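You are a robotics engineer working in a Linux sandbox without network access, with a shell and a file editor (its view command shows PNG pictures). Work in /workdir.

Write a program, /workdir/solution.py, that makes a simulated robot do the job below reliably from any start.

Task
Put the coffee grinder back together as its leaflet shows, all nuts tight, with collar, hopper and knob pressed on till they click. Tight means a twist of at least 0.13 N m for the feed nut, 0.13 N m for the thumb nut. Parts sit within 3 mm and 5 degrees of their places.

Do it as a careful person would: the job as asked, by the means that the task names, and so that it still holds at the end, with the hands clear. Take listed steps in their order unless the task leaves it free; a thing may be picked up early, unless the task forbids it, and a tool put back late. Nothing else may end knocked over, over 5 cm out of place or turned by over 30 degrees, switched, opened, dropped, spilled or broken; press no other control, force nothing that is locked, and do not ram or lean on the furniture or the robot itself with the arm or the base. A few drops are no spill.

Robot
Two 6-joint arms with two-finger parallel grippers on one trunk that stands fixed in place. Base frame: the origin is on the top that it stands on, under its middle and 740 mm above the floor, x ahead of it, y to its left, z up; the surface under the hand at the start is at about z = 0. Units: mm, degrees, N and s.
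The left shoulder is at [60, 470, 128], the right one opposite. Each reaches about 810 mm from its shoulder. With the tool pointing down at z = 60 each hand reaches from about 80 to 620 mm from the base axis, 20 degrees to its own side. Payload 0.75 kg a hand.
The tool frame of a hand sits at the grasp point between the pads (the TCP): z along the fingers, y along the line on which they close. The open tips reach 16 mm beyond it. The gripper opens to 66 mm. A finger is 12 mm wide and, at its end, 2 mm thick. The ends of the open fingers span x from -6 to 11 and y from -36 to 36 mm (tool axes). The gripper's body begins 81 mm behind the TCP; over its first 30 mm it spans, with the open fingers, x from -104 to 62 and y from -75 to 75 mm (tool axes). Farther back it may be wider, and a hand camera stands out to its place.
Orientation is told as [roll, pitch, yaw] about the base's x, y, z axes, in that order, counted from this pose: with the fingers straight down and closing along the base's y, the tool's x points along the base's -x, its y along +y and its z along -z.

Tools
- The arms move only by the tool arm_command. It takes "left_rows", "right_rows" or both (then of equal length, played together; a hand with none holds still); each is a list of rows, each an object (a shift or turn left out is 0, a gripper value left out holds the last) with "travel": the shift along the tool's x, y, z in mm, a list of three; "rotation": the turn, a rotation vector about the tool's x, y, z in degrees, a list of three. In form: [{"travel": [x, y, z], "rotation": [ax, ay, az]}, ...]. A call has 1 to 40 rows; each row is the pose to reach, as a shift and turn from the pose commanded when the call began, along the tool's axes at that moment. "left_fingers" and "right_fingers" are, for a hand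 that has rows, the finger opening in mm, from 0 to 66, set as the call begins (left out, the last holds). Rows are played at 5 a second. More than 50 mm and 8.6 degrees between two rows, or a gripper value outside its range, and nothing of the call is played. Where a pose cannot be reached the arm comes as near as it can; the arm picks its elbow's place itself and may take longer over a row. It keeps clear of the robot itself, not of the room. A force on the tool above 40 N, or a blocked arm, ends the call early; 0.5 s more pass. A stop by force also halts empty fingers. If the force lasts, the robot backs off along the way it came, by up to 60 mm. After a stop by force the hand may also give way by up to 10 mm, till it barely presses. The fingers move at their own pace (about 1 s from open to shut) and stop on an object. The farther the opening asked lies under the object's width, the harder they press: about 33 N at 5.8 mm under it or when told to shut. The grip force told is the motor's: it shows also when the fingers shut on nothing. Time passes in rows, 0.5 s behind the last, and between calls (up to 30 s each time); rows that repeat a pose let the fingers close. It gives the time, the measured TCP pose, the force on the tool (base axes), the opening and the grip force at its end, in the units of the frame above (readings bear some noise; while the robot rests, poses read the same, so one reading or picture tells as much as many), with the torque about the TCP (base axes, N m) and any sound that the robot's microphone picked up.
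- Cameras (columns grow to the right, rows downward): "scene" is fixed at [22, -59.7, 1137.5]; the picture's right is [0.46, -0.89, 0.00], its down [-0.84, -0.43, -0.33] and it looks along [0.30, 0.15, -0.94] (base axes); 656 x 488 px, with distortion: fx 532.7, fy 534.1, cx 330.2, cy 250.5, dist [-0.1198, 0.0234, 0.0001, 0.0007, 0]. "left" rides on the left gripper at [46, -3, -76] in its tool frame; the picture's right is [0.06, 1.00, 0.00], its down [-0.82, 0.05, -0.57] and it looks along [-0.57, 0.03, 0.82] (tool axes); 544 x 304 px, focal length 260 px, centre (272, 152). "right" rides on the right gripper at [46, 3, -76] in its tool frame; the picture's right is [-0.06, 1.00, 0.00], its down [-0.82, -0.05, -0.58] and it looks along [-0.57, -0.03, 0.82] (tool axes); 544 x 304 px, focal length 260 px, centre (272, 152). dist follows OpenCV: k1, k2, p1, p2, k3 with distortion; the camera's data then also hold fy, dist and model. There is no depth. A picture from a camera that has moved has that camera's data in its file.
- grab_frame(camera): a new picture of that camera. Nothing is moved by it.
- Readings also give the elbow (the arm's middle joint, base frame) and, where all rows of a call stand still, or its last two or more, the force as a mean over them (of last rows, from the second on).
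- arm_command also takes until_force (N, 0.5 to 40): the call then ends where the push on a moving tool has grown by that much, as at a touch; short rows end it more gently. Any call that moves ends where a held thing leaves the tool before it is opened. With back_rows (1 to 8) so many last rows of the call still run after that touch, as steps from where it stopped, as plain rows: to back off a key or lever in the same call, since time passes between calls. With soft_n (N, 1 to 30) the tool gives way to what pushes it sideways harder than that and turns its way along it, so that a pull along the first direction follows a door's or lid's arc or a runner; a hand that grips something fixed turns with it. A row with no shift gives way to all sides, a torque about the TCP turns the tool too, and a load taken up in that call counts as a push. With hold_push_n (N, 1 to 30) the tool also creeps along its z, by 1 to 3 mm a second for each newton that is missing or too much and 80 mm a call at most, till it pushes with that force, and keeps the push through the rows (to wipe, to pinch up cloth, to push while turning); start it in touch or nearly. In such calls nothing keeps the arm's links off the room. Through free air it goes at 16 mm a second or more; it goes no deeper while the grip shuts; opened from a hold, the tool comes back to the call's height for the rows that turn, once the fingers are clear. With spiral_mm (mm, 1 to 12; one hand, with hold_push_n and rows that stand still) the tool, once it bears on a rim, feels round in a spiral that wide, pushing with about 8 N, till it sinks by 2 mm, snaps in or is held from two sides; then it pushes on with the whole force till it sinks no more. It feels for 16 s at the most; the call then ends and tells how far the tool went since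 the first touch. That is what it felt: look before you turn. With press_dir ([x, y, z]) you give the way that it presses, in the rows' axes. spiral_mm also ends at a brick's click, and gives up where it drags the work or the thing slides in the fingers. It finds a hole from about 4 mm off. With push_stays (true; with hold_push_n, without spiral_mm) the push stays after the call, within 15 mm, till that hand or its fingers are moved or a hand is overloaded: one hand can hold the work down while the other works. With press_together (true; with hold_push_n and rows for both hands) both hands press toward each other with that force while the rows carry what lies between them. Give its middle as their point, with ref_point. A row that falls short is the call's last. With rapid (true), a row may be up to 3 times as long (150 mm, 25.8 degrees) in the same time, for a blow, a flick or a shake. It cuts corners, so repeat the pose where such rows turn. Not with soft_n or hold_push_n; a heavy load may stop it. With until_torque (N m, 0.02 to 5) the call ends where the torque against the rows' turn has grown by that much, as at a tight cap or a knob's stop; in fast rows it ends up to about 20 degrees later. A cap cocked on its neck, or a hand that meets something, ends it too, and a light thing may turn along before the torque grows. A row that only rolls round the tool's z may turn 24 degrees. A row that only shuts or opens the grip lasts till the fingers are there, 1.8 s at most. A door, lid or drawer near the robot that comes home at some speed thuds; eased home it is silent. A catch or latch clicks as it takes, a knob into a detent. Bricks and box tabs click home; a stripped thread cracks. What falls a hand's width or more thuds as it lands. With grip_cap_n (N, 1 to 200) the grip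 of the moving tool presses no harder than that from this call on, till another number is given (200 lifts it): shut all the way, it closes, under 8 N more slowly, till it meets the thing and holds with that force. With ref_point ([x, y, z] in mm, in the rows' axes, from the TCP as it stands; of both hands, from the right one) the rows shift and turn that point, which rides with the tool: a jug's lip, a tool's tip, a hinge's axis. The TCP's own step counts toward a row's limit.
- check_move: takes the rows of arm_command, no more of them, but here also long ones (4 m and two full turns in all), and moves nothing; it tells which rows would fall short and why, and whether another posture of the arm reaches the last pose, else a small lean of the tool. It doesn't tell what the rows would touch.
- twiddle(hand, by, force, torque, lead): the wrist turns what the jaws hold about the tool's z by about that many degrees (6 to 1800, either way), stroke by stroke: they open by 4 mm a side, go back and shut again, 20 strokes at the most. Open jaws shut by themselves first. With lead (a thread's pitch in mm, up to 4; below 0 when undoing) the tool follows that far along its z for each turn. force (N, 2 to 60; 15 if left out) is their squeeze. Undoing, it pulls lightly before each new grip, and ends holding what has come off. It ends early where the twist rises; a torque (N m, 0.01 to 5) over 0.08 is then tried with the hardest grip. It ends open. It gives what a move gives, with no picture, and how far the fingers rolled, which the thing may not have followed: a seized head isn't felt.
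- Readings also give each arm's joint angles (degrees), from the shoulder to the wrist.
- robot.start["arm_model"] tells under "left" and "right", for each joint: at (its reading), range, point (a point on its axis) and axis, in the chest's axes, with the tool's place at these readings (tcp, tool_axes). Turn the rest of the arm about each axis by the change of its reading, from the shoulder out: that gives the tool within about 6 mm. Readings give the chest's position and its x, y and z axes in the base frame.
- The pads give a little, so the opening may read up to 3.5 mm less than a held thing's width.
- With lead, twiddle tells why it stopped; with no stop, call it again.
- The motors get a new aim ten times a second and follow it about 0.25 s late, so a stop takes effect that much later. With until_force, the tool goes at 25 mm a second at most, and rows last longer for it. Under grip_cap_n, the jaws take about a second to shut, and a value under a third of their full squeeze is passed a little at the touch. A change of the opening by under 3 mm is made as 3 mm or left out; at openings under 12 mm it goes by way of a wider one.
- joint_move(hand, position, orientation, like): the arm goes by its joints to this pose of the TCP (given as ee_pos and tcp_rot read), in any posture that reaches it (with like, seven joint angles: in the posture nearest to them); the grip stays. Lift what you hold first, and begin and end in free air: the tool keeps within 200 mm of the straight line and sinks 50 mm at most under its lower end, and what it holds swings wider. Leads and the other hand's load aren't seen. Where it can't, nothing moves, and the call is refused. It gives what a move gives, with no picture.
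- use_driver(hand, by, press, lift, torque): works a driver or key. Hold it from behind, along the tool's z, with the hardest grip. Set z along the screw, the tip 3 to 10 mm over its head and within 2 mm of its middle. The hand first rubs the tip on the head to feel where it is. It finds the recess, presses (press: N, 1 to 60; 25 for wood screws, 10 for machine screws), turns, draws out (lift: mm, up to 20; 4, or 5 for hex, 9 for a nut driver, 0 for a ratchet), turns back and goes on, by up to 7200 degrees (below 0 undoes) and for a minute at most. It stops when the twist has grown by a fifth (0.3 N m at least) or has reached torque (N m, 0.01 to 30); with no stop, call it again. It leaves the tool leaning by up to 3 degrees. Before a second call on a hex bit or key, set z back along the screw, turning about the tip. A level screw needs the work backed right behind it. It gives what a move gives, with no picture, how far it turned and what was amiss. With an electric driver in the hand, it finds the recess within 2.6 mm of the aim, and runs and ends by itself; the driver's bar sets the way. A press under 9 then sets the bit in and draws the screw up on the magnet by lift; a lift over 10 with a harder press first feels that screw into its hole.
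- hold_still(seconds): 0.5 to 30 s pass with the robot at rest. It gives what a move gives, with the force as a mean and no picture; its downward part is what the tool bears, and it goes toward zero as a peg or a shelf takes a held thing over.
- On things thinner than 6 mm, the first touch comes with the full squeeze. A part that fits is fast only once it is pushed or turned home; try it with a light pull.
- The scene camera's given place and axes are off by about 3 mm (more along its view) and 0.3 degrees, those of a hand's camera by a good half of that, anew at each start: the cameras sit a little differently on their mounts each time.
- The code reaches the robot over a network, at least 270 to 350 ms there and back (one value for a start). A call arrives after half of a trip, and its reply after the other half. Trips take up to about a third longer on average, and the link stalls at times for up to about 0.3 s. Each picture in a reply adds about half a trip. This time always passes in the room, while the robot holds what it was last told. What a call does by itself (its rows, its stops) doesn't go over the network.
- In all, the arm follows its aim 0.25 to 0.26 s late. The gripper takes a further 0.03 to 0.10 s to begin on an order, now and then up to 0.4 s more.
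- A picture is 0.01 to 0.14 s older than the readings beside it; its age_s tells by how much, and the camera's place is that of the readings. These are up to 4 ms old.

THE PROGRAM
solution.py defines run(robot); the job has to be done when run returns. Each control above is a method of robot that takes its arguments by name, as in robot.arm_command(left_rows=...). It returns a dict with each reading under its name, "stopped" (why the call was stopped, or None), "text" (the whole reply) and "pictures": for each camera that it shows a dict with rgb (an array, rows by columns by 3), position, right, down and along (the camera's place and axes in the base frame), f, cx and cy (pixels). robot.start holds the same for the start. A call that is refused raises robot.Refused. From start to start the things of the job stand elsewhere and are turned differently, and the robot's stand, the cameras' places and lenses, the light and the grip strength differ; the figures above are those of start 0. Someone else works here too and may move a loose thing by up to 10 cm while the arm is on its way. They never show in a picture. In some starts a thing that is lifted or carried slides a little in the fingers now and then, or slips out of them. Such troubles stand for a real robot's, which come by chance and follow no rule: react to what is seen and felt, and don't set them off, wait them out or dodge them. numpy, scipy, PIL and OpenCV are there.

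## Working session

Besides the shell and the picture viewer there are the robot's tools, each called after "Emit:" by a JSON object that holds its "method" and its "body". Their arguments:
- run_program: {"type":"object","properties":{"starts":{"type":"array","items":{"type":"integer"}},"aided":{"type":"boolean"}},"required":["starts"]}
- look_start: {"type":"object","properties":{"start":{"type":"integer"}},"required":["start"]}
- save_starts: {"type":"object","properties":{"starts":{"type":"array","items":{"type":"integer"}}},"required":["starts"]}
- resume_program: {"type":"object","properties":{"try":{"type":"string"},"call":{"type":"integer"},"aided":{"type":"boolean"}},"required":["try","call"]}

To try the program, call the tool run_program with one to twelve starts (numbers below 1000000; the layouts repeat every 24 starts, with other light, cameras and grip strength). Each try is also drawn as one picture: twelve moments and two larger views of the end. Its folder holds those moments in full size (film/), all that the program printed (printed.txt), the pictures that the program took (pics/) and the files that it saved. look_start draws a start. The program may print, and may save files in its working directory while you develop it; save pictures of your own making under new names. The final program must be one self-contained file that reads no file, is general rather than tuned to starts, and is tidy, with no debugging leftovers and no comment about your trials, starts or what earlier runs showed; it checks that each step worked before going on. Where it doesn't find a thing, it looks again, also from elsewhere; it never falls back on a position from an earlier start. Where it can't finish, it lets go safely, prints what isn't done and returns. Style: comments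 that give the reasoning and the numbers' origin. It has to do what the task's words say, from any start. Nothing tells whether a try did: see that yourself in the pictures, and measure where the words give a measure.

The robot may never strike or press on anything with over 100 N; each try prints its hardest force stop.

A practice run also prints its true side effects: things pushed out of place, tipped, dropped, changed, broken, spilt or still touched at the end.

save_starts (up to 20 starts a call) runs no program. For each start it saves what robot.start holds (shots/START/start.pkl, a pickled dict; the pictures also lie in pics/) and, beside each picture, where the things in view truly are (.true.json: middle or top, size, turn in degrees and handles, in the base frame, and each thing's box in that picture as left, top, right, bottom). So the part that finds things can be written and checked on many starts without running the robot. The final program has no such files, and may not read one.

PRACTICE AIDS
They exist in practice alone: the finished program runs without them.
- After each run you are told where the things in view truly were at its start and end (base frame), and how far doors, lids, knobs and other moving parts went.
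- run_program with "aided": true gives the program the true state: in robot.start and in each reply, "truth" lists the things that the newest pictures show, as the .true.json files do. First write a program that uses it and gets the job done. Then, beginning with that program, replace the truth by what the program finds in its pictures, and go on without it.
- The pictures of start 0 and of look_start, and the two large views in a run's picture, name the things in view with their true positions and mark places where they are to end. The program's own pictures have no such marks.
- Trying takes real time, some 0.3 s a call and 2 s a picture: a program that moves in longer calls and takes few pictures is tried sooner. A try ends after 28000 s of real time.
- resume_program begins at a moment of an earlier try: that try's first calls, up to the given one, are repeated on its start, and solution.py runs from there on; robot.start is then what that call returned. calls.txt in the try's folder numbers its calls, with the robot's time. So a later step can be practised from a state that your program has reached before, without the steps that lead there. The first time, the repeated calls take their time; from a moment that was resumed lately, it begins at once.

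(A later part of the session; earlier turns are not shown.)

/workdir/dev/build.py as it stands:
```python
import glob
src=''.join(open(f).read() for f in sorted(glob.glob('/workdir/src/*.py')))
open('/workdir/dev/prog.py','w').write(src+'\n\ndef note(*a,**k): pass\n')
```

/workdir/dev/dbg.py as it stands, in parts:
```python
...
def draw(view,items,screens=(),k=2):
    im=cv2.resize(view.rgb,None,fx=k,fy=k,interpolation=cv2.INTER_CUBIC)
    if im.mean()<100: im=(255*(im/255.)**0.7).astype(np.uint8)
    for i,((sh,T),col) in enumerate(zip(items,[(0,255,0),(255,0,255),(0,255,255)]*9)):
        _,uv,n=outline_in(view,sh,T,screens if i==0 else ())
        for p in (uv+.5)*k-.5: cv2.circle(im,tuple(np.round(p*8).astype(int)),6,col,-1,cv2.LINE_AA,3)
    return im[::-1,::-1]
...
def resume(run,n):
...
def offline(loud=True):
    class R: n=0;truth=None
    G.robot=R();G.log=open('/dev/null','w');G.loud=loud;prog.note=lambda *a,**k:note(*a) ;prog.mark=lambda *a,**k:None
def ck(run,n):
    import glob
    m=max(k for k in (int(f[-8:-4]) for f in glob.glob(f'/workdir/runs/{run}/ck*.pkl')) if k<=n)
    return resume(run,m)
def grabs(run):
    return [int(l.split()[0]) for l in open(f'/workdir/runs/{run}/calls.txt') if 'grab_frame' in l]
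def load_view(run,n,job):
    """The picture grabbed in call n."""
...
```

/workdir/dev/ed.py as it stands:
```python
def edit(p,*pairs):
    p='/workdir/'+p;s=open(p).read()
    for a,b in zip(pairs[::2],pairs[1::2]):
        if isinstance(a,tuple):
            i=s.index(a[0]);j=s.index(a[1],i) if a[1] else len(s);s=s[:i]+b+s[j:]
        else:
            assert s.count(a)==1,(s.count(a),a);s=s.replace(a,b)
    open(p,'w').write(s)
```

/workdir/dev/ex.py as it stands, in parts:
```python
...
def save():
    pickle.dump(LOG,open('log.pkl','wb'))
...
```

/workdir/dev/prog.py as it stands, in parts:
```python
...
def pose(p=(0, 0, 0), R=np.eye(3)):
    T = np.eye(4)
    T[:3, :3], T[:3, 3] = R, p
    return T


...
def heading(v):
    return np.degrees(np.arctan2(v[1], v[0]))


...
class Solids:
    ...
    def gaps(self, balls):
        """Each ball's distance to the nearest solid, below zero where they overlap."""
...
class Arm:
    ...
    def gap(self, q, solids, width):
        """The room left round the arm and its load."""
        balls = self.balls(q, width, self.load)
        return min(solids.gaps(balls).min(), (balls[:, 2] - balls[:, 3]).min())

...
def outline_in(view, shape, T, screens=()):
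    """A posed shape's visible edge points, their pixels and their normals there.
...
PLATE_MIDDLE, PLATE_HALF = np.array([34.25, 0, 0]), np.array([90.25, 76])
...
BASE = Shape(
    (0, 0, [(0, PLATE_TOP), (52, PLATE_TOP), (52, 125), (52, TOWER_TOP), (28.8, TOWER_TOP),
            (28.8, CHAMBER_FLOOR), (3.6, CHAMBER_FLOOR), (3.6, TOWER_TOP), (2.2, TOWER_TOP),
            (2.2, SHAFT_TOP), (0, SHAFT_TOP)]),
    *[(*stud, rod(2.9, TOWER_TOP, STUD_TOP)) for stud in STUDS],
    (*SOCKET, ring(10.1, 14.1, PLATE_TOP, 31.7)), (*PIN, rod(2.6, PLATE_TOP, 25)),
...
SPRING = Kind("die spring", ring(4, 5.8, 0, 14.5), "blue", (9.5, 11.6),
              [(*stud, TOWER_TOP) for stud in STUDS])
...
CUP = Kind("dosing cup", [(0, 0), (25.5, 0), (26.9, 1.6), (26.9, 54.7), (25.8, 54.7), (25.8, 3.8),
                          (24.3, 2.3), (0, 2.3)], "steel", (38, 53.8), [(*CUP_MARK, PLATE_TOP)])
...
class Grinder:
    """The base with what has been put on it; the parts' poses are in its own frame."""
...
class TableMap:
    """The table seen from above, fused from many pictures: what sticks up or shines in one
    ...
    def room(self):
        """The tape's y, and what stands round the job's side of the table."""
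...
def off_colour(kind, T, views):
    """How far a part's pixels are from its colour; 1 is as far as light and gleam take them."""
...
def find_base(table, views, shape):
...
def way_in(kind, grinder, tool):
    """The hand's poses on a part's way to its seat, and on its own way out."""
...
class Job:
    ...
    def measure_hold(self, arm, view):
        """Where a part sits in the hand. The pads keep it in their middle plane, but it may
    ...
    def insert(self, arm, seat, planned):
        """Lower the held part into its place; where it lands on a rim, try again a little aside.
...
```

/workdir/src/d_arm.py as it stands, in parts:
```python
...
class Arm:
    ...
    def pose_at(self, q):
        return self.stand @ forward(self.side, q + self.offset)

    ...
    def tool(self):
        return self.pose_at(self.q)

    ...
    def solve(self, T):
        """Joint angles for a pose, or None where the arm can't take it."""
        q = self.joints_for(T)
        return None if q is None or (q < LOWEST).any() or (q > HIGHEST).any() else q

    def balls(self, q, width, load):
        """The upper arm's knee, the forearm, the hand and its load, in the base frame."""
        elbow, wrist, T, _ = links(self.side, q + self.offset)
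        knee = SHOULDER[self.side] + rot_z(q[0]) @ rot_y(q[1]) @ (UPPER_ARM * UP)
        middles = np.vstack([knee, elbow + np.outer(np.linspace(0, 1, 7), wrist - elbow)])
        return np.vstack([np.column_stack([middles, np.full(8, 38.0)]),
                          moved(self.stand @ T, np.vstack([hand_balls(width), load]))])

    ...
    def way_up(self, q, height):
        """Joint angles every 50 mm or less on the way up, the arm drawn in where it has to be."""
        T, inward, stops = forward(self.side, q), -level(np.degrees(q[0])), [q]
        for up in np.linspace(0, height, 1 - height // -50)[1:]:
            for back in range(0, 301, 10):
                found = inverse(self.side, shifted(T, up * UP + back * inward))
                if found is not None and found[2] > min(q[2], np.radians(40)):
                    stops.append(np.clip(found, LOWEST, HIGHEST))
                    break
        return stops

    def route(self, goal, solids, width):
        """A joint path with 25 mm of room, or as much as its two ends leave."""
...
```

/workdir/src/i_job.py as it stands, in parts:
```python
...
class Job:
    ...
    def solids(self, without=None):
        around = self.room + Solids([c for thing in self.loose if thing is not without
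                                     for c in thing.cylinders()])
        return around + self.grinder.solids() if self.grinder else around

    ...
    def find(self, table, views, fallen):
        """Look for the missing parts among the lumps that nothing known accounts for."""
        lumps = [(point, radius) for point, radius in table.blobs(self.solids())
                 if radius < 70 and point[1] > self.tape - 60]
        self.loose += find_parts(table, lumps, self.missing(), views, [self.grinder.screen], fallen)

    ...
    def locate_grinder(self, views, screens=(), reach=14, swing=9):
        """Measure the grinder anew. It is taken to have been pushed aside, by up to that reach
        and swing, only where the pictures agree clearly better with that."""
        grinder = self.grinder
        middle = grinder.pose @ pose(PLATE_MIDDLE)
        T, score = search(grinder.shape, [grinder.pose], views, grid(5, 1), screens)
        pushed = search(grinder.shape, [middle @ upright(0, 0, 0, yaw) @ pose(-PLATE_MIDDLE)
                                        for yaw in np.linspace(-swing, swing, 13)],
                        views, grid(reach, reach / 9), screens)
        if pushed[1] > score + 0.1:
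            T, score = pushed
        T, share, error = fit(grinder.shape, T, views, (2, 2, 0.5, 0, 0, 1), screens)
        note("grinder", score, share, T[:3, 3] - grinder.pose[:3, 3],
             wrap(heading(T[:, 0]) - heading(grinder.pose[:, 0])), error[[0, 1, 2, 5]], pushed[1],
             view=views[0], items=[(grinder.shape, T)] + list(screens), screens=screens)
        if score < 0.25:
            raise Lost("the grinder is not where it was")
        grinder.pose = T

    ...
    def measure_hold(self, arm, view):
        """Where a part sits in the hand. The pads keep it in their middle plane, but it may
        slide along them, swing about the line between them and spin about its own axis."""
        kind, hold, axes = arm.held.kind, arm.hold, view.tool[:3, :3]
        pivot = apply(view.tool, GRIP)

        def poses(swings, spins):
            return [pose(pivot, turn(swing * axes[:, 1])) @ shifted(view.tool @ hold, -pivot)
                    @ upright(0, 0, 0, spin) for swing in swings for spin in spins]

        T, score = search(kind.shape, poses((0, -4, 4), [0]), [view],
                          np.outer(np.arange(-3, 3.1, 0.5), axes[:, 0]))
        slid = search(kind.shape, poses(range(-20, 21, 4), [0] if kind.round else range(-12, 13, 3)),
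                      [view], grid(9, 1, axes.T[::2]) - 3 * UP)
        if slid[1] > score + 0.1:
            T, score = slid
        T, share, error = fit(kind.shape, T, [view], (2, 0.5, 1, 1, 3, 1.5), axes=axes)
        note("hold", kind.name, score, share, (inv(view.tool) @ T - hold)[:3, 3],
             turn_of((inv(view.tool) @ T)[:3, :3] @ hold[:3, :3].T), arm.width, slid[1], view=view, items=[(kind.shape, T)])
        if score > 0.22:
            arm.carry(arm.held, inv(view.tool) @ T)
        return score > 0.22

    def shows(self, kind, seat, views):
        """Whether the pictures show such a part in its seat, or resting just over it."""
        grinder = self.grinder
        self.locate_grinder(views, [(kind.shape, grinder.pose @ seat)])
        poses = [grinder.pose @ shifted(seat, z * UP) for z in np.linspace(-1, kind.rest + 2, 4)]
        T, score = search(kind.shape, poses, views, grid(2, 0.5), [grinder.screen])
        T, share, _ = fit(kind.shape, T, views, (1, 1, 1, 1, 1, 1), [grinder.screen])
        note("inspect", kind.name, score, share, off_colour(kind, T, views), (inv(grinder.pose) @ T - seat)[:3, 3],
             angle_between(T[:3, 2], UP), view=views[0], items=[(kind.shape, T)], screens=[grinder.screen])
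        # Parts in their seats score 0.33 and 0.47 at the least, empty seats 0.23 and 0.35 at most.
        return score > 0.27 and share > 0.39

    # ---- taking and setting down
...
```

```bash
cd /workdir; cat src/e_shape.py; cat dev/t_rep.py dev/stats.py dev/rec.py dev/t_det.py; ls runs | tail -40
```

```text
# -------------------------------------------------------------------- shapes


class Shape:
    """Turned pieces, each (x, y, outline): the outline's corners are (radius, height),
    counter-clockwise. Straight edges, each a pair of ends, may be added, and a hue."""

    def __init__(self, *pieces, lines=(), hue=None):
        self.pieces, self.lines, self.hue = pieces, tuple(lines), hue
        faces, points, tangents, outward = [], [], [], []
        for x, y, outline in pieces:
            a = np.array(outline, float)
            b = np.roll(a, -1, axis=0)
            normals = unit((b - a)[:, ::-1] * [1, -1])
            faces += [(x, y, *p, *q, *n) for p, q, n in zip(a, b, normals) if p[0] or q[0]]
            for (radius, z), n in zip(a, unit(normals + np.roll(normals, 1, axis=0))):
                if radius:
                    t = np.linspace(0, 2 * np.pi, int(12 + 1.5 * radius), endpoint=False)
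                    out = np.column_stack([np.cos(t), np.sin(t), 0 * t])
                    points.append([x, y, z] + radius * out)
                    tangents.append(np.cross(UP, out))
                    outward.append(n[0] * out + n[1] * UP)
        for a, b in np.array(self.lines, float).reshape(-1, 2, 3):
            t = np.linspace(0.08, 0.92, 2 + int(np.linalg.norm(b - a) / 7))
            points.append(a + np.outer(t, b - a))
            tangents.append(np.tile(unit(b - a), (len(t), 1)))
            outward.append(np.tile(UP, (len(t), 1)))
        self.faces = np.array(faces)
        self.rims = tuple(np.vstack(rows) for rows in (points, tangents, outward))
        # Points inside the body, a little behind the middle of each face.
        self.body = np.array([[x, y, (z0 + z1) / 2 - nz] + ((r0 + r1) / 2 - nr) * level(a)
                              for x, y, r0, z0, r1, z1, nr, nz in faces
                              for a in np.arange(0, 360, 6000 / (1 + (r0 + r1) * np.hypot(
                                  r1 - r0, z1 - z0)) + 15)])
        self.radius = np.hypot(*self.rims[0][:, :2].T).max()
        self.height = self.rims[0][:, 2].max()

    def cylinders(self, T):
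        """Upright cylinders round the shape as it stands: one for each outer face."""
        return [(*apply(T, [x, y, 0])[:2], max(r0, r1), T[2, 3] + z0, T[2, 3] + z1)
                for x, y, r0, z0, r1, z1, nr, _ in self.faces if nr > 0]

    def hits(self, starts, ends):
        """For each segment, the share of its length at which it first meets the shape
        (inf where it doesn't)."""
        x, y, r0, z0, r1, z1 = self.faces[:, :6].T
        # Every face is a cone; a flat one is given a hundredth of a millimetre of height.
        rise = np.where(z1 == z0, 0.01, z1 - z0)
        slope = (r1 - r0) / rise
        starts = np.broadcast_to(starts, np.shape(ends))
        px, py, pz = starts[:, :1] - x, starts[:, 1:2] - y, starts[:, 2:] - z0
        dx, dy, dz = (ends - starts).T[:, :, None]
        r, dr = r0 + slope * pz, slope * dz
        a, b = dx ** 2 + dy ** 2 - dr ** 2, px * dx + py * dy - r * dr
        first = np.full(a.shape, np.inf)
        with np.errstate(invalid="ignore", divide="ignore"):
            root = np.sqrt(b ** 2 - a * (px ** 2 + py ** 2 - r ** 2))
            for t in ((-b - root) / a, (-b + root) / a):
                share = (pz + t * dz) / rise
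                first = np.where((t > 0) & (t < 1) & (share >= 0) & (share <= 1) & (t < first),
                                 t, first)
        return first.min(1)

    def edges(self, eye):
        """Points and directions of the edges that show from there: rims and silhouettes."""
        points, tangents, outward = ([rows] for rows in self.rims)
        for x, y, r0, z0, r1, z1, nr, nz in self.faces[self.faces[:, 6] > 0.3]:
            # The silhouette lies where the face's normal is square to the line of sight.
            c = (r0 - nz * (eye[2] - z0) / nr) / np.hypot(eye[0] - x, eye[1] - y)
            count = int(np.hypot(r1 - r0, z1 - z0) ** 0.7 / 1.5)
            if abs(c) < 1 and count:
                t = (np.arange(count)[:, None] + 0.5) / count
                for side in (-1, 1):
                    out = level(heading(eye[:2] - [x, y]) + side * np.degrees(np.arccos(c)))
                    along = (r1 - r0) * out + (z1 - z0) * UP
                    points.append([x, y, z0] + r0 * out + t * along)
                    tangents.append(np.tile(unit(along), (count, 1)))
                    outward.append(np.tile(nr * out + nz * UP, (count, 1)))
        points, tangents, outward = map(np.vstack, (points, tangents, outward))
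        shows = np.isinf(self.hits(eye, points + 0.2 * outward))
        return points[shows], tangents[shows]


def rod(radius, bottom, top):
    return [(0, bottom), (radius, bottom), (radius, top), (0, top)]


def ring(bore, radius, bottom, top):
    return [(bore, bottom), (radius, bottom), (radius, top), (bore, top)]


# ------------------------------------------------------- shapes in pictures


def outline_in(view, shape, T, screens=()):
    """A posed shape's visible edge points, their pixels and their normals there.

    screens are other (shape, pose) that may stand in the way.
    """
    points, tangents = shape.edges(apply(inv(T), view.eye))
    points, tangents = apply(T, points), tangents @ T[:3, :3].T
    uv, depth = view.project(points)
    keep = (depth > 30) & view.sees(uv)
    for other, at in screens:
        if keep.any():
            back = inv(at)
            near = points[keep] + 0.5 * unit(view.eye - points[keep])
            keep[keep] = np.isinf(other.hits(apply(back, view.eye), apply(back, near)))
    points, uv = points[keep], uv[keep]
    along = view.project(points + 0.1 * tangents[keep])[0] - uv
    return points, uv, unit(along[:, ::-1] * [-1, 1])


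def agreement(view, shape, T, shifts, screens=()):
    """For each shift of a posed shape, how many of its edge points lie on a like-turned
    edge of the picture (clutter cancels out), and how many there are."""
    points, uv, normal = outline_in(view, shape, T, screens)
    if not len(uv):
        return np.zeros(len(shifts)), 0
    doubled = np.column_stack([normal[:, 0] ** 2 - normal[:, 1] ** 2, 2 * normal.prod(1)])
    pixels = view.project(points + shifts[:, None])[0]
    total = np.einsum("spk,pk->s", sample(view.grain, pixels), doubled)
    if shape.hue is not None:
        # Gleams and knurls make false edges, so the hue has to end at the contour, too.
        back = inv(T) @ view.camera
        misses = [np.isinf(shape.hits(back[:3, 3], apply(back, 2000 * view.rays(uv + k * normal))))
                  for k in (-1.5, 1.5)]
        outward = misses[1] * 1.0 - misses[0]
        contour = outward != 0
        if contour.any():
            step = 1.5 * (normal * outward[:, None])[contour]
            inner, outer = (np.clip(sample(view.hue, pixels[:, contour] + k * step) @ shape.hue
                                    / (shape.hue @ shape.hue), 0, 1) for k in (-1, 1))
            total = (total + len(uv) * (inner - outer).mean(1)) / 2
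    return total, len(uv)


def grid(reach, step, axes=np.eye(3)[:2]):
    """Shifts that fill a disc in the plane of two axes."""
    ticks = np.arange(-(reach // step), reach // step + 1) * step
    flat = np.array([(a, b) for a in ticks for b in ticks if np.hypot(a, b) <= reach])
    return flat @ axes


def search(shape, poses, views, shifts, screens=()):
    """Of these poses, each with these shifts, the one that agrees best, and its score."""
    best = -np.inf, poses[0]
    for T in poses:
        sums, counts = zip(*(agreement(view, shape, T, shifts, screens) for view in views))
        scores = sum(sums) / (sum(counts) + 10)
        best = max(best, (scores.max(), shifted(T, shifts[scores.argmax()])), key=lambda b: b[0])
    return best[1], best[0]


def nearest_edges(view, uv, normal, reach):
    """How far along each normal the picture's edge lies, and how clear it is (0 to 1)."""
    steps = np.arange(-reach - 1, reach + 1.01, 0.5)
    across = uv[:, None] + normal[:, None] * steps[:, None]
    tangent = normal[:, None, ::-1] * [-1, 1]
    colours = sum(sample(view.smooth, across + k * tangent) for k in (-1.2, 0, 1.2)) / 3
    slope = np.linalg.norm(colours[:, 2:] - colours[:, :-2], axis=2)
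    # Grain makes slopes of 2 or so; a clear edge has 6 and more, and more in bright light.
    clear = slope ** 2 / (slope ** 2 + (4 + 0.025 * colours[:, 1:-1].mean(2)) ** 2)
    peak = (slope[:, 1:-1] >= slope[:, :-2]) & (slope[:, 1:-1] > slope[:, 2:])
    merit = peak * (clear * slope ** 0.3)[:, 1:-1] * np.exp(-(steps[2:-2] / reach) ** 2)
    rows, k = np.arange(len(uv)), merit.argmax(1) + 1
    before, top, after = slope[rows, k - 1], slope[rows, k], slope[rows, k + 1]
    fine = np.clip((after - before) / (4 * np.maximum(2 * top - before - after, 1e-6)), -0.3, 0.3)
    return steps[k + 1] + fine, clear[rows, k] * (merit.max(1) > 0)


def edge_rows(view, shape, T, reach, screens=()):
    """Per edge point: the pixels that it moves across its edge for each shift (mm) and
    turn (degrees) of the shape, how far off the picture's edge lies, and how clear it is."""
    points, uv, normal = outline_in(view, shape, T, screens)
    if not len(uv):
        return np.zeros((0, 8))
    pull = np.column_stack([((view.project(points + 0.1 * axis)[0] - uv) * normal).sum(1) / 0.1
                            for axis in np.eye(3)])
    return np.column_stack([pull, np.radians(np.cross(points - T[:3, 3], pull)),
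                            *nearest_edges(view, uv, normal, reach)])


def normal_equations(J, miss, clear, reach, spread, x=0.0):
    """Least squares over edge points that plays down strays; x is the way gone so far.

    Neighbouring points err alike, so each counts as if it were a whole pixel unsure.
    """
    step = np.zeros(J.shape[1])
    for _ in range(4):
        weight = clear / (1 + ((miss - J @ step) / (0.4 * reach)) ** 2)
        H, g = J.T @ (J * weight[:, None]), J.T @ (weight * miss)
        step = np.linalg.solve(H + np.diag(spread ** -2.0), g - x / spread ** 2)
    return H, g, step


def fit(shape, T, views, spread, screens=(), axes=np.eye(3), reaches=(4, 3, 2, 1.5, 1.5)):
    """Move a shape from pose T till its edges lie on those of the pictures.

    spread is how far it may be off, in shifts (mm) and turns (degrees) along axes.
    Returns the pose, the share of its edges that were found, and the error left in each
    of these six.
    """
    spread = np.maximum(spread, 1e-3)
    x, start = np.zeros(6), T
    for reach in reaches:
        rows = np.vstack([edge_rows(view, shape, T, reach, screens) for view in views])
        J, miss, clear = np.hstack([rows[:, :3] @ axes, rows[:, 3:6] @ axes]), *rows[:, 6:].T
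        H, _, step = normal_equations(J, miss, clear, reach, spread, x)
        x += step
        T = pose(start[:3, 3] + axes @ x[:3], turn(axes @ x[3:]) @ start[:3, :3])
    share = (clear * (np.abs(miss - J @ step) < 0.9)).sum() / (len(miss) + 5)
    return T, share, np.sqrt(np.diag(np.linalg.inv(H + np.diag(spread ** -2.0))))
"""Replay sightings and inspections of old runs with the present code."""
from dbg import *
import glob,re
offline()
for run in sys.argv[1:]:
    log=open(f'/workdir/runs/{run}/log.txt').read().splitlines();g=grabs(run);print('==',run)
    marks=[(int(l.split()[0]),l.split()[2]) for l in log if ' MARK ' in l]
    for n,name in marks:
        if name=='fetched':
            job,e=resume(run,n);arm=[a for a in job.arms if a.held][0];kind=arm.held.kind
            m=next((k for k in g if k>n),None)
            if not m: continue
            v=load_view(run,m,job);G.robot.n=m;t=time.time()
            try:
                job.measure_hold(arm,v);job.locate_grinder([v],[(kind.shape,v.tool@arm.hold)])
            except Lost as e: print('LOST',e)
        if name=='seated':
            job,e=resume(run,n);v=load_view(run,n,job);G.robot.n=n;parts=job.grinder.parts;p=parts[-1]
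            k=[i for i,(a,s) in enumerate(STEPS) if a is p.kind and np.allclose(s,p.pose)][0]
            G.loud=False
            try:
                if k+1<len(STEPS):
                    old=prog.note;prog.note=lambda *a,**kw:a[0]=='inspect' and print(n,'EMPTY',*map(fmt,a[1:]))
                    job.shows(*STEPS[k+1],[v]);prog.note=old
                job.grinder=Grinder(job.grinder.pose)
                for q in parts[:-1]: job.grinder.add(q)
                prog.note=lambda *a,**kw:a[0]=='inspect' and print(n,'FULL',*map(fmt,a[1:]))
                job.shows(p.kind,p.pose,[v])
            except Lost as e: print('LOST',e)
            G.loud=True;prog.note=lambda *a,**k:note(*a)
import sys,glob,re,collections,numpy as np
what=sys.argv[1];D=collections.defaultdict(list)
for pat in sys.argv[2:]:
  for d in sorted(glob.glob(f'/workdir/runs/{pat}*')):
    kind=''
    for l in open(d+'/log.txt'):
        m=re.match(r'\d+ fetch ([a-z ]+?) (left |right )?-?\d',l)
        if m: kind=m.group(1)
        m=re.match(rf'(\d+) {what} ([a-z ]*?) ?(-?[\d.]+) (-?[\d.]+)?',l)
        if m: D[m.group(2) or kind].append((float(m.group(3)),float(m.group(4) or 0),d.split('/')[-1].replace('_start','s')+':'+m.group(1)))
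for k,v in D.items():
    a=np.array([x[:2] for x in v]);v.sort()
    print(k.ljust(18),len(v),'med',np.median(a,0).round(2),'max',a[:,0].max(),'low',*[f'{x[0]}/{x[1]}@{x[2]}' for x in v[:4]])
"""Recording wrapper round the robot (development only)."""
import numpy as np
class Rec:
    def __init__(s,robot):
        s._r=robot;s.n=0;s.truth=None;s.Refused=robot.Refused;s.start=robot.start;s.f=open('replies.txt','w')
    def __getattr__(s,name):
        if name.startswith('_'): raise AttributeError(name)
        f=getattr(s._r,name)
        def call(**k):
            r=f(**k);s.n+=1
            if r.get('truth'): s.truth=r['truth']
            if name!='grab_frame':
                s.f.write(f"--- {s.n} {name} { {a:(len(b) if a.endswith('rows') else b) for a,b in k.items()} }\n{r['text']}\n");s.f.flush()
            return r
        return call
    def __getstate__(s): return {'n':s.n}
    def __setstate__(s,d): s.__dict__.update(d)
from show import *
NAMES={'bean hopper':HOPPER,'speed knob':KNOB,'grounds spout':SPOUT,'cleaning brush':BRUSH};NAMES.update({k.name:k for k in KINDS})
def resid(F,TR):
    A=[];B=[]
    for f in F:
        c=[o['centre'][:2] for o in TR if NAMES.get(o['name']) is f.kind and np.linalg.norm(f.middle[:2]-o['centre'][:2])<15]
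        if c and f.kind is not HOLDER: A.append(f.middle[:2]);B.append(c[0])
    A=np.array(A);B=np.array(B,float);A-=A.mean(0);B-=B.mean(0);u,_,vt=np.linalg.svd(A.T@B);return len(A),np.sqrt(((A@u@vt-B)**2).sum(1).mean()).round(2)
if __name__=='__main__':
  for s in map(int,sys.argv[1:]):
    arms,V,P,TR=pickle.load(open(f'/tmp/sv{s}.pkl','rb'));t=time.time()
    for a in arms.values(): a.white=np.median([np.median(v.rgb[v.free>0],0) for v in V if v.arm is a],0)
    M=TableMap(V);tape,S=M.room();B=find_base(M,V)
    S=S+B.solids()
    L=[(p,r) for p,r in M.blobs() if S.gaps(np.array([[*p,0]]))[0]>5 and p[1]>tape-60]
    F=find_parts(M,L,[k for k in KINDS for _ in k.seats],V,[B.screen]);t1=time.time()-t
    r0=resid(F,TR);refine(list(arms.values()),V,B,F)
    print(s,len(L),len(F),round(t1),round(time.time()-t-t1),r0,resid(F,TR),'unknown',[(int(p[0]),int(p[1]),int(r)) for p,r in L if r>14 and min(np.linalg.norm(p[:2]-f.middle[:2])-f.shape.radius for f in F)>12])
    o=[]
    for f in sorted(F,key=lambda f:KINDS.index(f.kind)):
        W=best_views(V,f.middle,f.shape.radius,[B.screen],6);T,sh,e=fit(f.shape,f.pose,W,(1,1,2,0,0,3),[B.screen]);o.append(f'{sh:.1f}/{T[2,3]-f.pose[2,3]:.1f}')
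    print('   ',*o)
014_start5
015_start0
015_start1
015_start12
015_start2
015_start3
015_start6
015_start7
015_start9
016_start0
017_start0
018_start0
019_start0
020_start0
021_start0
022_start0
023_start0
024_start0
025_start0
026_start0
027_start0
028_start0
029_start0
029_start1
029_start2
029_start3
029_start5
029_start6
029_start7
029_start9
030_start1
030_start5
030_start9
031_start1
032_start0
032_start12
032_start18
032_start5
032_start7
032_start8
```

```bash
cd /workdir/dev; export OMP_NUM_THREADS=1; (timeout 560 python t_rep.py 029_start0 029_start1 029_start2 029_start3 029_start5 029_start6 029_start7 029_start9 > /tmp/r1.txt 2>&1 &) ; timeout 560 python t_rep.py 032_start0 032_start5 032_start7 032_start8 032_start12 032_start18 > /tmp/r2.txt 2>&1; sleep 5; cat /tmp/r1.txt /tmp/r2.txt | grep -E "FULL|EMPTY" | sed -E 's/\[.*//' | awk '{k=$2; for(i=3;i<=NF-3;i++) k=k" "$i; a[k]=a[k]" "$(NF-2)"/"$(NF-1)"/"$NF} END{for(k in a) print k":"a[k]}' | sort -k2 | cut -c1-260
```

```text
FULL bean guard: 0.12/0.26/0.85 0.71/0.65/1.10 0.20/0.33/0.49
EMPTY bean guard: 0.33/0.32/4.29 0.08/0.14/5.07
EMPTY brush: -0.01/0.42/3.02 0.00/0.00/0.45
FULL brush: 0.47/0.55/1.37 0.36/0.51/3.08 0.55/0.49/1.15
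EMPTY burr carrier: 0.19/0.41/3.20 0.25/0.42/3.38 0.30/0.44/3.30 0.27/0.44/3.36 0.22/0.38/3.18 0.23/0.38/3.25 0.23/0.39/3.22 0.19/0.51/3.18
FULL burr carrier: 0.49/0.76/1.14 0.44/0.59/0.99 0.47/0.66/1.31 0.52/0.81/0.89 0.49/0.72/0.88 0.43/0.66/1.15 0.52/0.80/1.13 0.43/0.74/1.08
EMPTY die spring: 0.11/0.34/3.06 0.03/0.17/2.92 0.03/0.29/3.14 0.07/0.34/3.91 0.00/0.00/3.30 0.00/0.00/3.30 0.07/0.38/4.37 0.01/0.27/2.97 0.00/0.00/3.30 0.04/0.36/3.28 0.00/0.00/3.30 0.00/0.00/3.30 0.07/0.41/3.04 0.03/0.43/2.86 0.00/0.00/3.30 0.06/0.28/3.00 0.
FULL die spring: 0.48/0.75/0.55 0.40/0.65/0.74 0.46/0.65/0.91 0.45/0.64/0.25 0.46/0.60/0.34 0.47/0.61/0.41 0.52/0.72/0.26 0.54/0.71/0.19 0.57/0.68/0.15 0.45/0.62/1.03 0.43/0.66/0.80 0.41/0.72/1.70 0.44/0.70/0.49 0.49/0.64/0.93 0.49/0.77/2.23 0.53/0.74/1.84 0.5
EMPTY dosing cup: 0.21/0.27/2.70 0.44/0.41/7.05
EMPTY feed nut: 0.16/0.43/1.11 0.16/0.41/1.08 0.09/0.42/1.14 0.17/0.40/1.37 0.16/0.35/0.36 0.20/0.42/0.99 0.23/0.45/3.16
FULL feed nut: 0.38/0.59/0.39 0.38/0.64/0.36 0.36/0.66/0.83 0.33/0.51/0.42 0.40/0.63/0.89 0.35/0.67/0.44 0.41/0.58/0.45
FULL grind collar: 0.65/0.88/0.88 0.68/0.90/0.73 0.49/0.50/0.96 0.63/0.84/0.99
EMPTY hopper lid: -0.01/0.16/3.10 0.13/0.26/1.83 0.06/0.12/3.16
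FULL hopper lid: 0.03/0.22/3.21 0.81/0.86/0.35
EMPTY hopper: 0.15/0.22/1.87 0.16/0.22/1.91 0.09/0.12/1.90 0.11/0.19/1.95
FULL hopper: 0.70/0.78/1.41 0.18/0.20/1.90
EMPTY knob: 0.00/0.15/3.52 0.00/0.00/3.53 -0.00/0.10/3.35
FULL knob: 0.27/0.29/1.19 0.70/0.79/0.26
EMPTY lower burr: 0.64/0.59/13.64 0.48/0.58/18.79 0.56/0.55/20.35 0.58/0.64/16.08 0.63/0.66/16.35 0.48/0.58/16.01 0.65/0.63/14.16 0.65/0.64/13.25
FULL lower burr: 0.72/0.83/0.48 0.69/0.86/0.43 0.73/0.88/0.89 0.75/0.81/0.76 0.69/0.79/0.74 0.72/0.86/0.68 0.73/0.75/0.91
EMPTY spout: 0.00/0.00/3.50 0.08/0.23/3.43
FULL spout: 0.74/0.88/1.79 0.69/0.83/1.16
FULL thrust washer: 0.56/0.77/0.87 0.50/0.78/2.49 0.51/0.71/1.76 0.52/0.83/3.11 0.55/0.82/0.91 0.49/0.77/2.24 0.55/0.81/0.45 0.54/0.86/1.24
EMPTY thumb nut: 0.05/0.23/3.46 0.00/0.00/3.50 0.01/0.22/3.58 0.01/0.13/3.63 0.05/0.35/3.37 0.00/0.00/3.50 0.04/0.15/3.92 0.05/0.22/3.60 0.03/0.20/3.98 0.08/0.32/4.10 0.07/0.25/3.41 0.06/0.27/3.50 0.03/0.12/3.65 0.05/0.29/3.52 0.07/0.19/3.44 0.06/0.22/3.76 0.0
FULL thumb nut: 0.51/0.62/2.82 0.63/0.67/1.43 0.59/0.62/2.97 0.50/0.52/2.50
EMPTY upper burr holder: 0.08/0.31/1.43 0.11/0.24/1.30 0.04/0.25/1.65 0.06/0.26/1.40 0.12/0.26/2.23 0.11/0.31/0.86 0.19/0.28/2.39 0.11/0.21/1.92 0.09/0.19/2.21 0.10/0.20/1.88 0.11/0.23/1.80 0.14/0.20/1.26
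FULL upper burr holder: 0.61/0.65/0.67 0.58/0.66/1.24 0.67/0.77/0.37 0.64/0.74/0.40 0.61/0.71/0.49 0.60/0.74/0.74 0.58/0.64/0.48 0.57/0.66/0.75 0.61/0.71/0.68 0.58/0.73/0.71 0.39/0.37/1.09 0.56/0.67/0.55 0.46/0.58/0.60
```

```bash
cd /workdir/dev; cat /tmp/r1.txt /tmp/r2.txt | grep " hold " | awk '{s=$NF; n=0; for(i=3;i<=NF;i++) if($i ~ /^[0-9.-]+$/){n=i;break}; k=""; for(i=3;i<n;i++) k=k" "$i; a[k]=a[k]" "$n"/"s} END{for(k in a) print k":"a[k]}' | cut -c1-330; grep -h " grinder " /tmp/r1.txt /tmp/r2.txt | awk '{print $3, $NF}' | sort -n | head -20 | tr '\n' ';'; grep -h LOST /tmp/r?.txt
```

```text
 thumb nut: 0.41/0.50 0.35/0.44 0.39/0.46 0.38/0.42
 dosing cup: 0.81/0.82 0.79/0.79
 knob: 0.61/0.61 0.56/0.58 0.59/0.60
 bean guard: 0.58/0.62 0.67/0.69 0.70/0.70 0.63/0.64
 spout: 0.68/0.68 0.58/0.59
 hopper lid: 0.61/0.61 0.58/0.54 0.65/0.67
 hopper: 0.74/0.74 0.69/0.69 0.60/0.60 0.64/0.64 0.52/0.52
 feed nut: 0.33/0.43 0.36/0.37 0.32/0.34 0.37/0.41 0.31/0.33 0.41/0.41 0.33/0.34
 grind collar: 0.61/0.61 0.62/0.62 0.68/0.68 0.57/0.57 0.61/0.61 0.54/0.54
 lower burr: 0.55/0.54 0.56/0.56 0.53/0.54 0.56/0.56 0.59/0.60 0.51/0.52 0.58/0.56 0.55/0.55
 die spring: 0.40/0.40 0.41/0.43 0.46/0.47 0.39/0.43 0.37/0.44 0.50/0.50 0.44/0.48 0.49/0.51 0.56/0.59 0.39/0.39 0.38/0.45 0.33/0.38 0.37/0.40 0.37/0.45 0.55/0.56 0.43/0.48 0.40/0.41 0.50/0.49 0.37/0.41 0.34/0.37 0.51/0.52 0.37/0.37 0.40/0.41 0.48/0.48 0.39/0.40 0.43/0.44 0.33/0.41 0.39/0.48 0.42/0.45 0.47/0.47 0.37/0.41 0.37/0.
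 thrust washer: 0.62/0.62 0.56/0.57 0.57/0.60 0.60/0.60 0.56/0.56 0.56/0.58 0.63/0.63 0.58/0.58
 brush: 0.37/0.42 0.37/0.38 0.32/0.41
 burr carrier: 0.55/0.55 0.60/0.60 0.58/0.58 0.66/0.66 0.60/0.60 0.58/0.58 0.63/0.63 0.50/0.50
 upper burr holder: 0.59/0.59 0.59/0.59 0.65/0.64 0.63/0.61 0.59/0.59 0.62/0.62 0.57/0.57 0.57/0.57 0.64/0.61 0.63/0.63 0.59/0.59 0.62/0.62 0.49/0.49 0.52/0.51
0.00 0.00;0.00 0.00;grinder was;grinder was;grinder was;0.30 0.30;0.32 0.37;0.45 0.47;0.46 0.46;0.46 0.48;0.49 0.48;0.49 0.50;0.50 0.46;0.50 0.50;0.51 0.51;0.52 0.52;0.52 0.52;0.53 0.53;0.53 0.55;0.54 0.54;LOST the grinder is not where it was
LOST the grinder is not where it was
LOST the grinder is not where it was
```

```bash
cd /workdir/dev; cat > /tmp/t1.py <<'E'
import sys;sys.path.insert(0,'/workdir/dev')
from dbg import *
offline()
run='029_start2'
job,e=ck(run,432);arm=[a for a in job.arms if a.held][0];v=load_view(run,432,job)
T0=v.tool@arm.hold
job.measure_hold(arm,v)
Image.fromarray(np.hstack([draw(v,[(SPRING.shape,T0),(SPRING.shape,v.tool@arm.hold)],k=4)[200:900,700:1500],draw(v,[],k=4)[200:900,700:1500]])).save('/tmp/a.png')
E
python /tmp/t1.py; grep -E "^4(2|3|4)[0-9] " ../runs/029_start2/log.txt | cut -c1-150
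```

```text
430 hold die spring 0.50 0.51 [-3.3 -0.0 9.8] [-0.2 12.1 0.1] 11.20 0.50
420 grinder 0.57 0.63 [0.1 -0.2 0.2] 0.12 [0.1 0.1 0.2 0.1]
420 inspect die spring 0.46 0.64 0.32 [0.3 -0.6 0.3] 0.93 [0.4 0.3 1.5 1.1 1.2 1.0] TRUE [2.0 2.0 0.4] tilt 0
420 MARK seated
420 fetch die spring 14.50 300 0 9.88 200.00
422 locate die spring 0.56 0.77 [0.6 -0.4 -0.0] 0.90 TRUE [1.6 0.2 0.8] tilt 0
428 shut 11.20 11.60 [0.2 -1.3 1.2]
430 hold die spring 0.44 0.65 [-0.7 -0.0 -0.0] [0.3 -3.0 0.0] [0.4 0.2 0.8 0.8 0.7 1.5] 11.20 TRUE [1.5 0.8 0.3] tilt 0
430 MARK fetched
432 hold die spring 0.38 0.64 [-0.1 -0.1 0.3] [0.2 0.4 0.0] [0.4 0.2 0.8 0.8 0.8 1.5] 11.20 TRUE [1.9 1.3 0.0] tilt 1
432 grinder 0.68 0.74 [-0.0 0.3 -0.1] -0.00 [0.1 0.1 0.2 0.1]
436 over [0.2 -0.3 36.4] [0.3 0.2 0.0]
437 lower [0.5 -1.4 25.7] [12.3 -8.4 4.3]
438 lower [0.4 -0.5 15.7] [11.5 -7.1 3.8]
439 lower [-0.2 -0.9 6.0] [2.3 -1.2 5.3]
440 lower [0.2 -0.4 0.0] [3.1 -2.3 16.6]
441 lower [0.2 -0.5 0.0] [4.9 -2.9 17.6]
441 rests die spring 0.02 
441 MARK touch
446 grinder 0.65 0.70 [-0.3 0.0 0.1] -0.06 [0.1 0.1 0.1 0.1]
446 inspect die spring 0.47 0.68 0.54 [-0.5 -0.1 1.7] 2.06 [0.4 0.3 1.5 1.0 1.0 1.0] TRUE [2.9 0.9 -1.0] tilt 0
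446 MARK seated
446 fetch upper burr holder 19.67 330 0 9.82 240.00
448 locate upper burr holder 0.55 0.62 [0.4 0.0 0.3] 1.00 TRUE [-3.4 -6.3 -0.3] tilt 0
```

View /tmp/a.png

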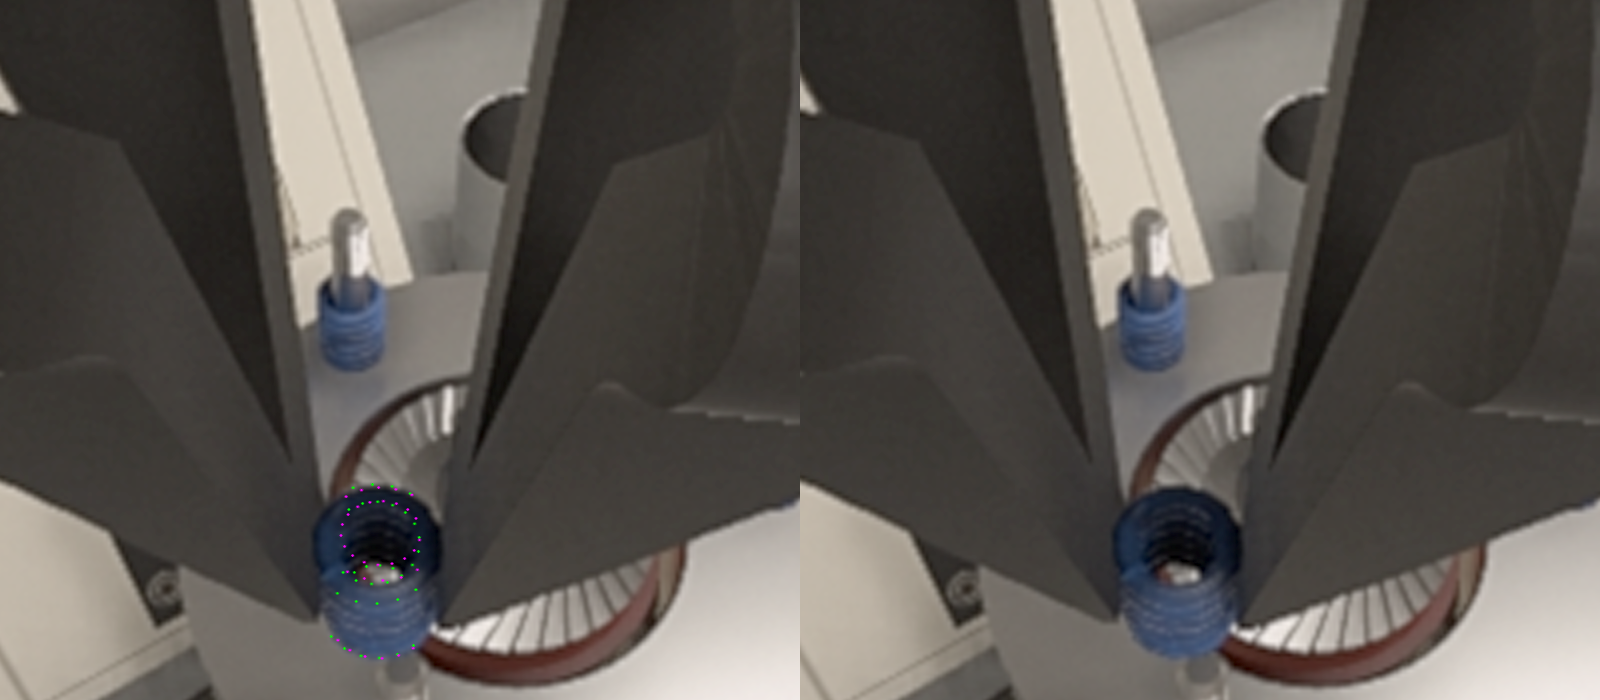

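```bash
cd /workdir/dev; cat > /tmp/e1.py <<'E'
import sys;sys.path.insert(0,'/workdir/dev')
from ed import edit
edit('../src/i_job.py',
'''        if slid[1] > score + 0.1:
''','''        # A slide along the line of sight hardly shows, so a long one has to agree much better.
        if slid[1] > score + 0.08 + 0.01 * np.linalg.norm((slid[0] - T)[:3, 3]):
''',
'''        if pushed[1] > score + 0.1:
''','''        if pushed[1] > max(score + 0.1, 0.38):
''',
'''        grinder = self.grinder
        middle = grinder.pose @ pose(PLATE_MIDDLE)
''','''        grinder = self.grinder
        if sum(len(outline_in(view, *grinder.screen, screens)[0]) for view in views) < 40:
            return  # too little of it is in view to tell anything
        middle = grinder.pose @ pose(PLATE_MIDDLE)
''',
'''        # Parts in their seats score 0.33 and 0.47 at the least, empty seats 0.23 and 0.35 at most.
        return score > 0.27 and share > 0.39
''','''        # Some empty seats have edges just where the part's would be, but not its colour.
        return score - 0.04 * max(off_colour(kind, T, views) - 1, 0) > 0.26 and share > 0.39
''')
E
python /tmp/e1.py; cd ..; python dev/build.py; cd dev; cat > t_det.py <<'E'
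"""Find the parts again in the surveys of old runs."""
from dbg import *
import glob
offline(False)
for run in sys.argv[1:]:
    log=open(f'/workdir/runs/{run}/log.txt').read().splitlines();g=grabs(run)
    n=[int(l.split()[0]) for l in log if 'MARK begun' in l][0]
    job,_=resume(run,n);old=job.loose;job.loose=[]
    V=[load_view(run,k,job) for k in g if k<=n];t=time.time()
    M=TableMap(V);job.tape,job.room=M.room();job.grinder=Grinder(find_base(M,V,BASE));job.find(M,V,False)
    print(run,len(old),len(job.loose),round(time.time()-t),[(t.kind.name,round(min([np.linalg.norm(t.middle-o.middle) for o in job.loose if o.kind is t.kind]+[999]))) for t in old if min([np.linalg.norm(t.middle-o.middle) for o in job.loose if o.kind is t.kind]+[999])>3],flush=True)
E
export OMP_NUM_THREADS=1; (timeout 560 python t_det.py 029_start1 029_start2 029_start3 029_start6 029_start9 > /tmp/r1.txt 2>&1 &) ; timeout 560 python t_det.py 032_start0 032_start5 032_start7 032_start8 032_start12 032_start18 > /tmp/r2.txt 2>&1; cat /tmp/r1.txt /tmp/r2.txt; cat t_cup.py
```

```text
029_start1 19 19 30 []
029_start2 18 19 29 [('dosing cup', 7)]
029_start3 19 19 26 []
029_start6 19 19 35 []
029_start9 19 19 26 []
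032_start0 19 19 24 []
032_start5 19 19 28 []
032_start7 19 19 23 []
032_start8 19 19 33 []
032_start12 19 19 22 []
032_start18 19 19 25 []
from dbg import *
offline()
for run,n in (('032_start7',551),('032_start8',878)):
    job,e=ck(run,n);arm=job.left;tool=e['tool'];S=job.solids()
    print(job.grinder.pose[:3,3],heading(job.grinder.pose[:,0]))
    T=way_in(CUP,job.grinder,tool)[0];q=arm.solve(T)
    print(np.degrees(arm.q),np.degrees(q),T[:3,3],T[:3,2],arm.gap(arm.q,S,arm.width),arm.gap(q,S,arm.width))
    for up in (0,10,20,40,90,150,220):
        r=arm.raised(q,up);print(up,arm.pose_at(r)[:3,3],arm.gap(r,S,arm.width))Traceback (most recent call last):
  File "/tmp/e1.py", line 3, in <module>
    edit('../src/i_job.py',
    ~~~~^^^^^^^^^^^^^^^^^^^
    '''        if slid[1] > score + 0.1:
    ^^^^^^^^^^^^^^^^^^^^^^^^^^^^^^^^^^^^
    ...<16 lines>...
            return score - 0.04 * max(off_colour(kind, T, views) - 1, 0) > 0.26 and share > 0.39
            ^^^^^^^^^^^^^^^^^^^^^^^^^^^^^^^^^^^^^^^^^^^^^^^^^^^^^^^^^^^^^^^^^^^^^^^^^^^^^^^^^^^^
    ''')
    ^^^^
  File "/workdir/dev/ed.py", line 2, in edit
    p='/workdir/'+p;s=open(p).read()
                      ~~~~^^^
FileNotFoundError: [Errno 2] No such file or directory: '/workdir/../src/i_job.py'
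```

```bash
cd /workdir/dev; sed -i "s#'../src/i_job.py'#'src/i_job.py'#" /tmp/e1.py; python /tmp/e1.py; cd ..; python dev/build.py; cd dev; cat > t_cup.py <<'E'
from dbg import *
offline()
for run,n in (('032_start7',551),('032_start8',878)):
    job,e=ck(run,n);arm=job.left;tool=e['tool'];S=job.solids()
    print(job.grinder.pose[:3,3],heading(job.grinder.pose[:,0]))
    T=way_in(CUP,job.grinder,tool)[0];q=arm.solve(T);t=time.time()
    print(np.degrees(arm.q),np.degrees(q),T[:3,3],T[:3,2],arm.gap(arm.q,S,arm.width),arm.gap(q,S,arm.width))
    p=arm.route(q,S,arm.width);print(len(p),time.time()-t,[round(arm.gap(k,S,arm.width)) for k in p[::4]])
E
python t_cup.py; cat ed.py build.py
```

```text
[321.8 100.9   0.8] -0.6731064029197832
[-73.7  49.5  53.3   0.5  33.7   5.2] [-29.2  53.1  45.4 -37.7  96.3 108.1] [466.5 103.9  75.6] [-0.5 -0.5 -0.7] 15.438218513620782 11.911847813025524
def edit(p,*pairs):
    p='/workdir/'+p;s=open(p).read()
    for a,b in zip(pairs[::2],pairs[1::2]):
        if isinstance(a,tuple):
            i=s.index(a[0]);j=s.index(a[1],i) if a[1] else len(s);s=s[:i]+b+s[j:]
        else:
            assert s.count(a)==1,(s.count(a),a);s=s.replace(a,b)
    open(p,'w').write(s)
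import glob
src=''.join(open(f).read() for f in sorted(glob.glob('/workdir/src/*.py')))
open('/workdir/dev/prog.py','w').write(src+'\n\ndef note(*a,**k): pass\n')Traceback (most recent call last):
  File "/workdir/dev/t_cup.py", line 8, in <module>
    p=arm.route(q,S,arm.width);print(len(p),time.time()-t,[round(arm.gap(k,S,arm.width)) for k in p[::4]])
  File "/workdir/dev/prog.py", line 575, in route
    raise Failed(f"the {self.side} arm finds no free way")
prog.Failed: the left arm finds no free way
```

```bash
cd /workdir/dev; cat > t_cup.py <<'E'
from dbg import *
offline()
for run,n in (('032_start7',551),('032_start8',878)):
    job,e=ck(run,n);arm=job.left;tool=e['tool'];S=job.solids()
    print(job.grinder.pose[:3,3],heading(job.grinder.pose[:,0]),[(b[0][:3,3].round(),b[1]) for b in job.room.boxes[3:]])
    T=way_in(CUP,job.grinder,tool)[0];q=arm.solve(T);t=time.time()
    for qq in (q,arm.q):
      for r in arm.way_up(qq,300):
        B=arm.balls(r,arm.width,arm.load);g=S.gaps(B);k=g.argmin()
        print(np.degrees(r),arm.pose_at(r)[:3,3],round(g[k]),k,len(B),B[k],job.room.gaps(B).min().round())
E
python t_cup.py
```

```text
[321.8 100.9   0.8] -0.6731064029197832 [(array([ 645., -414.,  104.]), (60, np.float64(52.5), 155)), (array([645., 304., 104.]), (60, np.float64(159.0), 155))]
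[-29.2  53.1  45.4 -37.7  96.3 108.1] [466.5 103.9  75.6] 12 210 298 [442.1  82.1  27.7   1. ] 17.0
[-29.2  48.1  45.4 -38.1 100.2 105. ] [456.8 109.1 125.8] 10 243 298 [425.   99.7 132.6   1. ] 49.0
[-29.2  44.5  42.4 -39.  105.3 100.8] [447.  114.6 175.8] 1 226 298 [416.  102.6 129.5   1. ] 78.0
[-29.2  39.1  42.6 -40.1 109.3  97.4] [428.6 124.7 225.7] 39 210 298 [403.7 103.5 177.9   1. ] 116.0
[-29.2  32.   45.4 -41.1 112.6  94.3] [401.6 139.4 275.6] 24 227 298 [374.3 119.  229.3   1. ] 163.0
[-29.2  26.9  44.2 -43.1 117.4  89.6] [374.3 154.6 325.3] 35 210 298 [349.1 133.9 277.3   1. ] 194.0
[-29.2  20.6  44.1 -45.7 121.   84.5] [340.3 172.1 375.1] 76 212 298 [331.7 141.4 327.3   1. ] 179.0
[-73.7  49.5  53.3   0.5  33.7   5.2] [ 265.3 -196.    65.1] 67 181 298 [ 247.  -102.3  101.4   19. ] 115.0
[-73.7  47.2  48.    0.4  41.3   5.3] [ 263.3 -196.9  115.2] 74 4 298 [185.5  78.6 271.   38. ] 114.0
[-73.7  43.4  45.5   0.4  47.6   5.4] [ 258.6 -188.1  165.3] 87 5 298 [197.6  40.8 305.   38. ] 123.0
[-73.7  37.9  45.9   0.4  52.7   5.4] [ 251.3 -169.6  215.4] 110 5 298 [191.8  58.9 346.3  38. ] 133.0
[-73.7  34.   43.1   0.3  59.5   5.5] [ 243.8 -151.1  265.5] 133 5 298 [186.4  75.8 384.8  38. ] 133.0
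[-73.7  28.6  42.4   0.3  65.5   5.5] [ 233.5 -123.1  315.6] 125 174 298 [161.5 -62.4 378.9  18. ] 125.0
[-73.7  22.   43.    0.3  71.5   5.5] [220.4 -85.4 365.7] 103 174 298 [148.7 -24.2 428.9  18. ] 103.0
[314.8 134.4   1.1] 12.819831620383209 [(array([ 639., -372.,  104.]), (60, np.float64(115.5), 155)), (array([639., 492., 104.]), (60, np.float64(220.5), 155))]
[-24.4  43.2  59.8 -32.9  95.4 122.3] [455.  168.3  76.8] 10 205 298 [434.9 148.4  25.9   1. ] 49.0
[-24.4  41.1  53.9 -33.6 102.1 117.9] [455.5 167.7 126.8] 21 238 298 [427.3 157.2 130.7   1. ] 69.0
[-24.4  41.1  44.5 -35.1 109.9 112.3] [456.  166.8 177. ] 21 220 298 [426.8 162.7 127.8   1. ] 89.0
[-24.4  36.4  43.2 -36.6 114.8 108.5] [438.1 174.7 227.1] 39 204 298 [412.5 162.2 176.4   1. ] 121.0
[-24.4  30.1  44.3 -38.2 118.9 105. ] [411.1 186.9 277.3] 48 221 298 [384.5 173.2 228.2   1. ] 164.0
[-24.4  25.9  41.4 -41.  121.   99.6] [392.7 190.4 327.1] 49 221 298 [368.3 174.  277.7   1. ] 194.0
[-24.4  17.4  44.4 -43.7 121.   95.1] [356.6 200.5 378.7] 80 205 298 [341.9 174.5 328.7   1. ] 203.0
[-70.5  40.8  63.4 -30.8  97.4 127.7] [117.5  -2.7  79.3] 32 240 298 [87.7 -5.5 83.1  1. ] 32.0
[-70.5  38.6  57.7 -31.5 104.2 123.6] [117.2  -3.6 129.3] 32 222 298 [87.9  0.2 80.   1. ] 32.0
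[-70.5  38.2  48.9 -33.2 112.  118.4] [116.9  -4.6 179.5] 33 222 298 [ 87.4  -1.  130.2   1. ] 33.0
[-70.5  37.   41.4 -35.5 119.2 112.9] [113.2   3.8 229.8] 50 184 298 [100.3  -4.1 361.2  20. ] 50.0
[-70.5  30.8  42.3 -37.4 121.  109.3] [103.2  23.3 278.7] 42 184 298 [ 90.2  19.6 410.2  20. ] 42.0
[-70.5  23.4  44.6 -39.7 121.  105.3] [ 89.4  46.5 328.2] 39 223 298 [ 61.4  33.8 279.8   1. ] 39.0
[-70.5  18.4  42.  -44.  121.   98.7] [ 72.8  63.9 381.5] 32 224 298 [ 50.   37.8 336.3   1. ] 32.0
```

```bash
cd /workdir/dev; sed -i 's/found\[2\] > min(q\[2\], np.radians(40))/found[2] > min(q[2], np.radians(30))/' ../src/d_arm.py; cd ..; python dev/build.py; cd dev; cat > t_cup.py <<'E'
from dbg import *
offline()
for run,n in (('032_start7',551),('032_start8',878)):
    job,e=ck(run,n);arm=job.left;tool=e['tool'];S=job.solids()
    T=way_in(CUP,job.grinder,tool)[0];q=arm.solve(T);t=time.time()
    p=arm.route(q,S,arm.width);print(len(p),time.time()-t,[round(arm.gap(k,S,arm.width)) for k in p[::3]])
E
python t_cup.py
```

```text
67 11.663330554962158 [15, 53, 77, 83, 72, 56, 41, 31, 21, 21, 24, 33, 23, 21, 31, 22, 18, 25, 35, 23, 10, 17, 12]
98 9.22028636932373 [27, 32, 32, 33, 43, 55, 51, 43, 36, 28, 24, 62, 102, 124, 96, 64, 47, 39, 53, 83, 124, 127, 115, 128, 105, 65, 61, 52, 28, 23, 20, 22, 25]
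```

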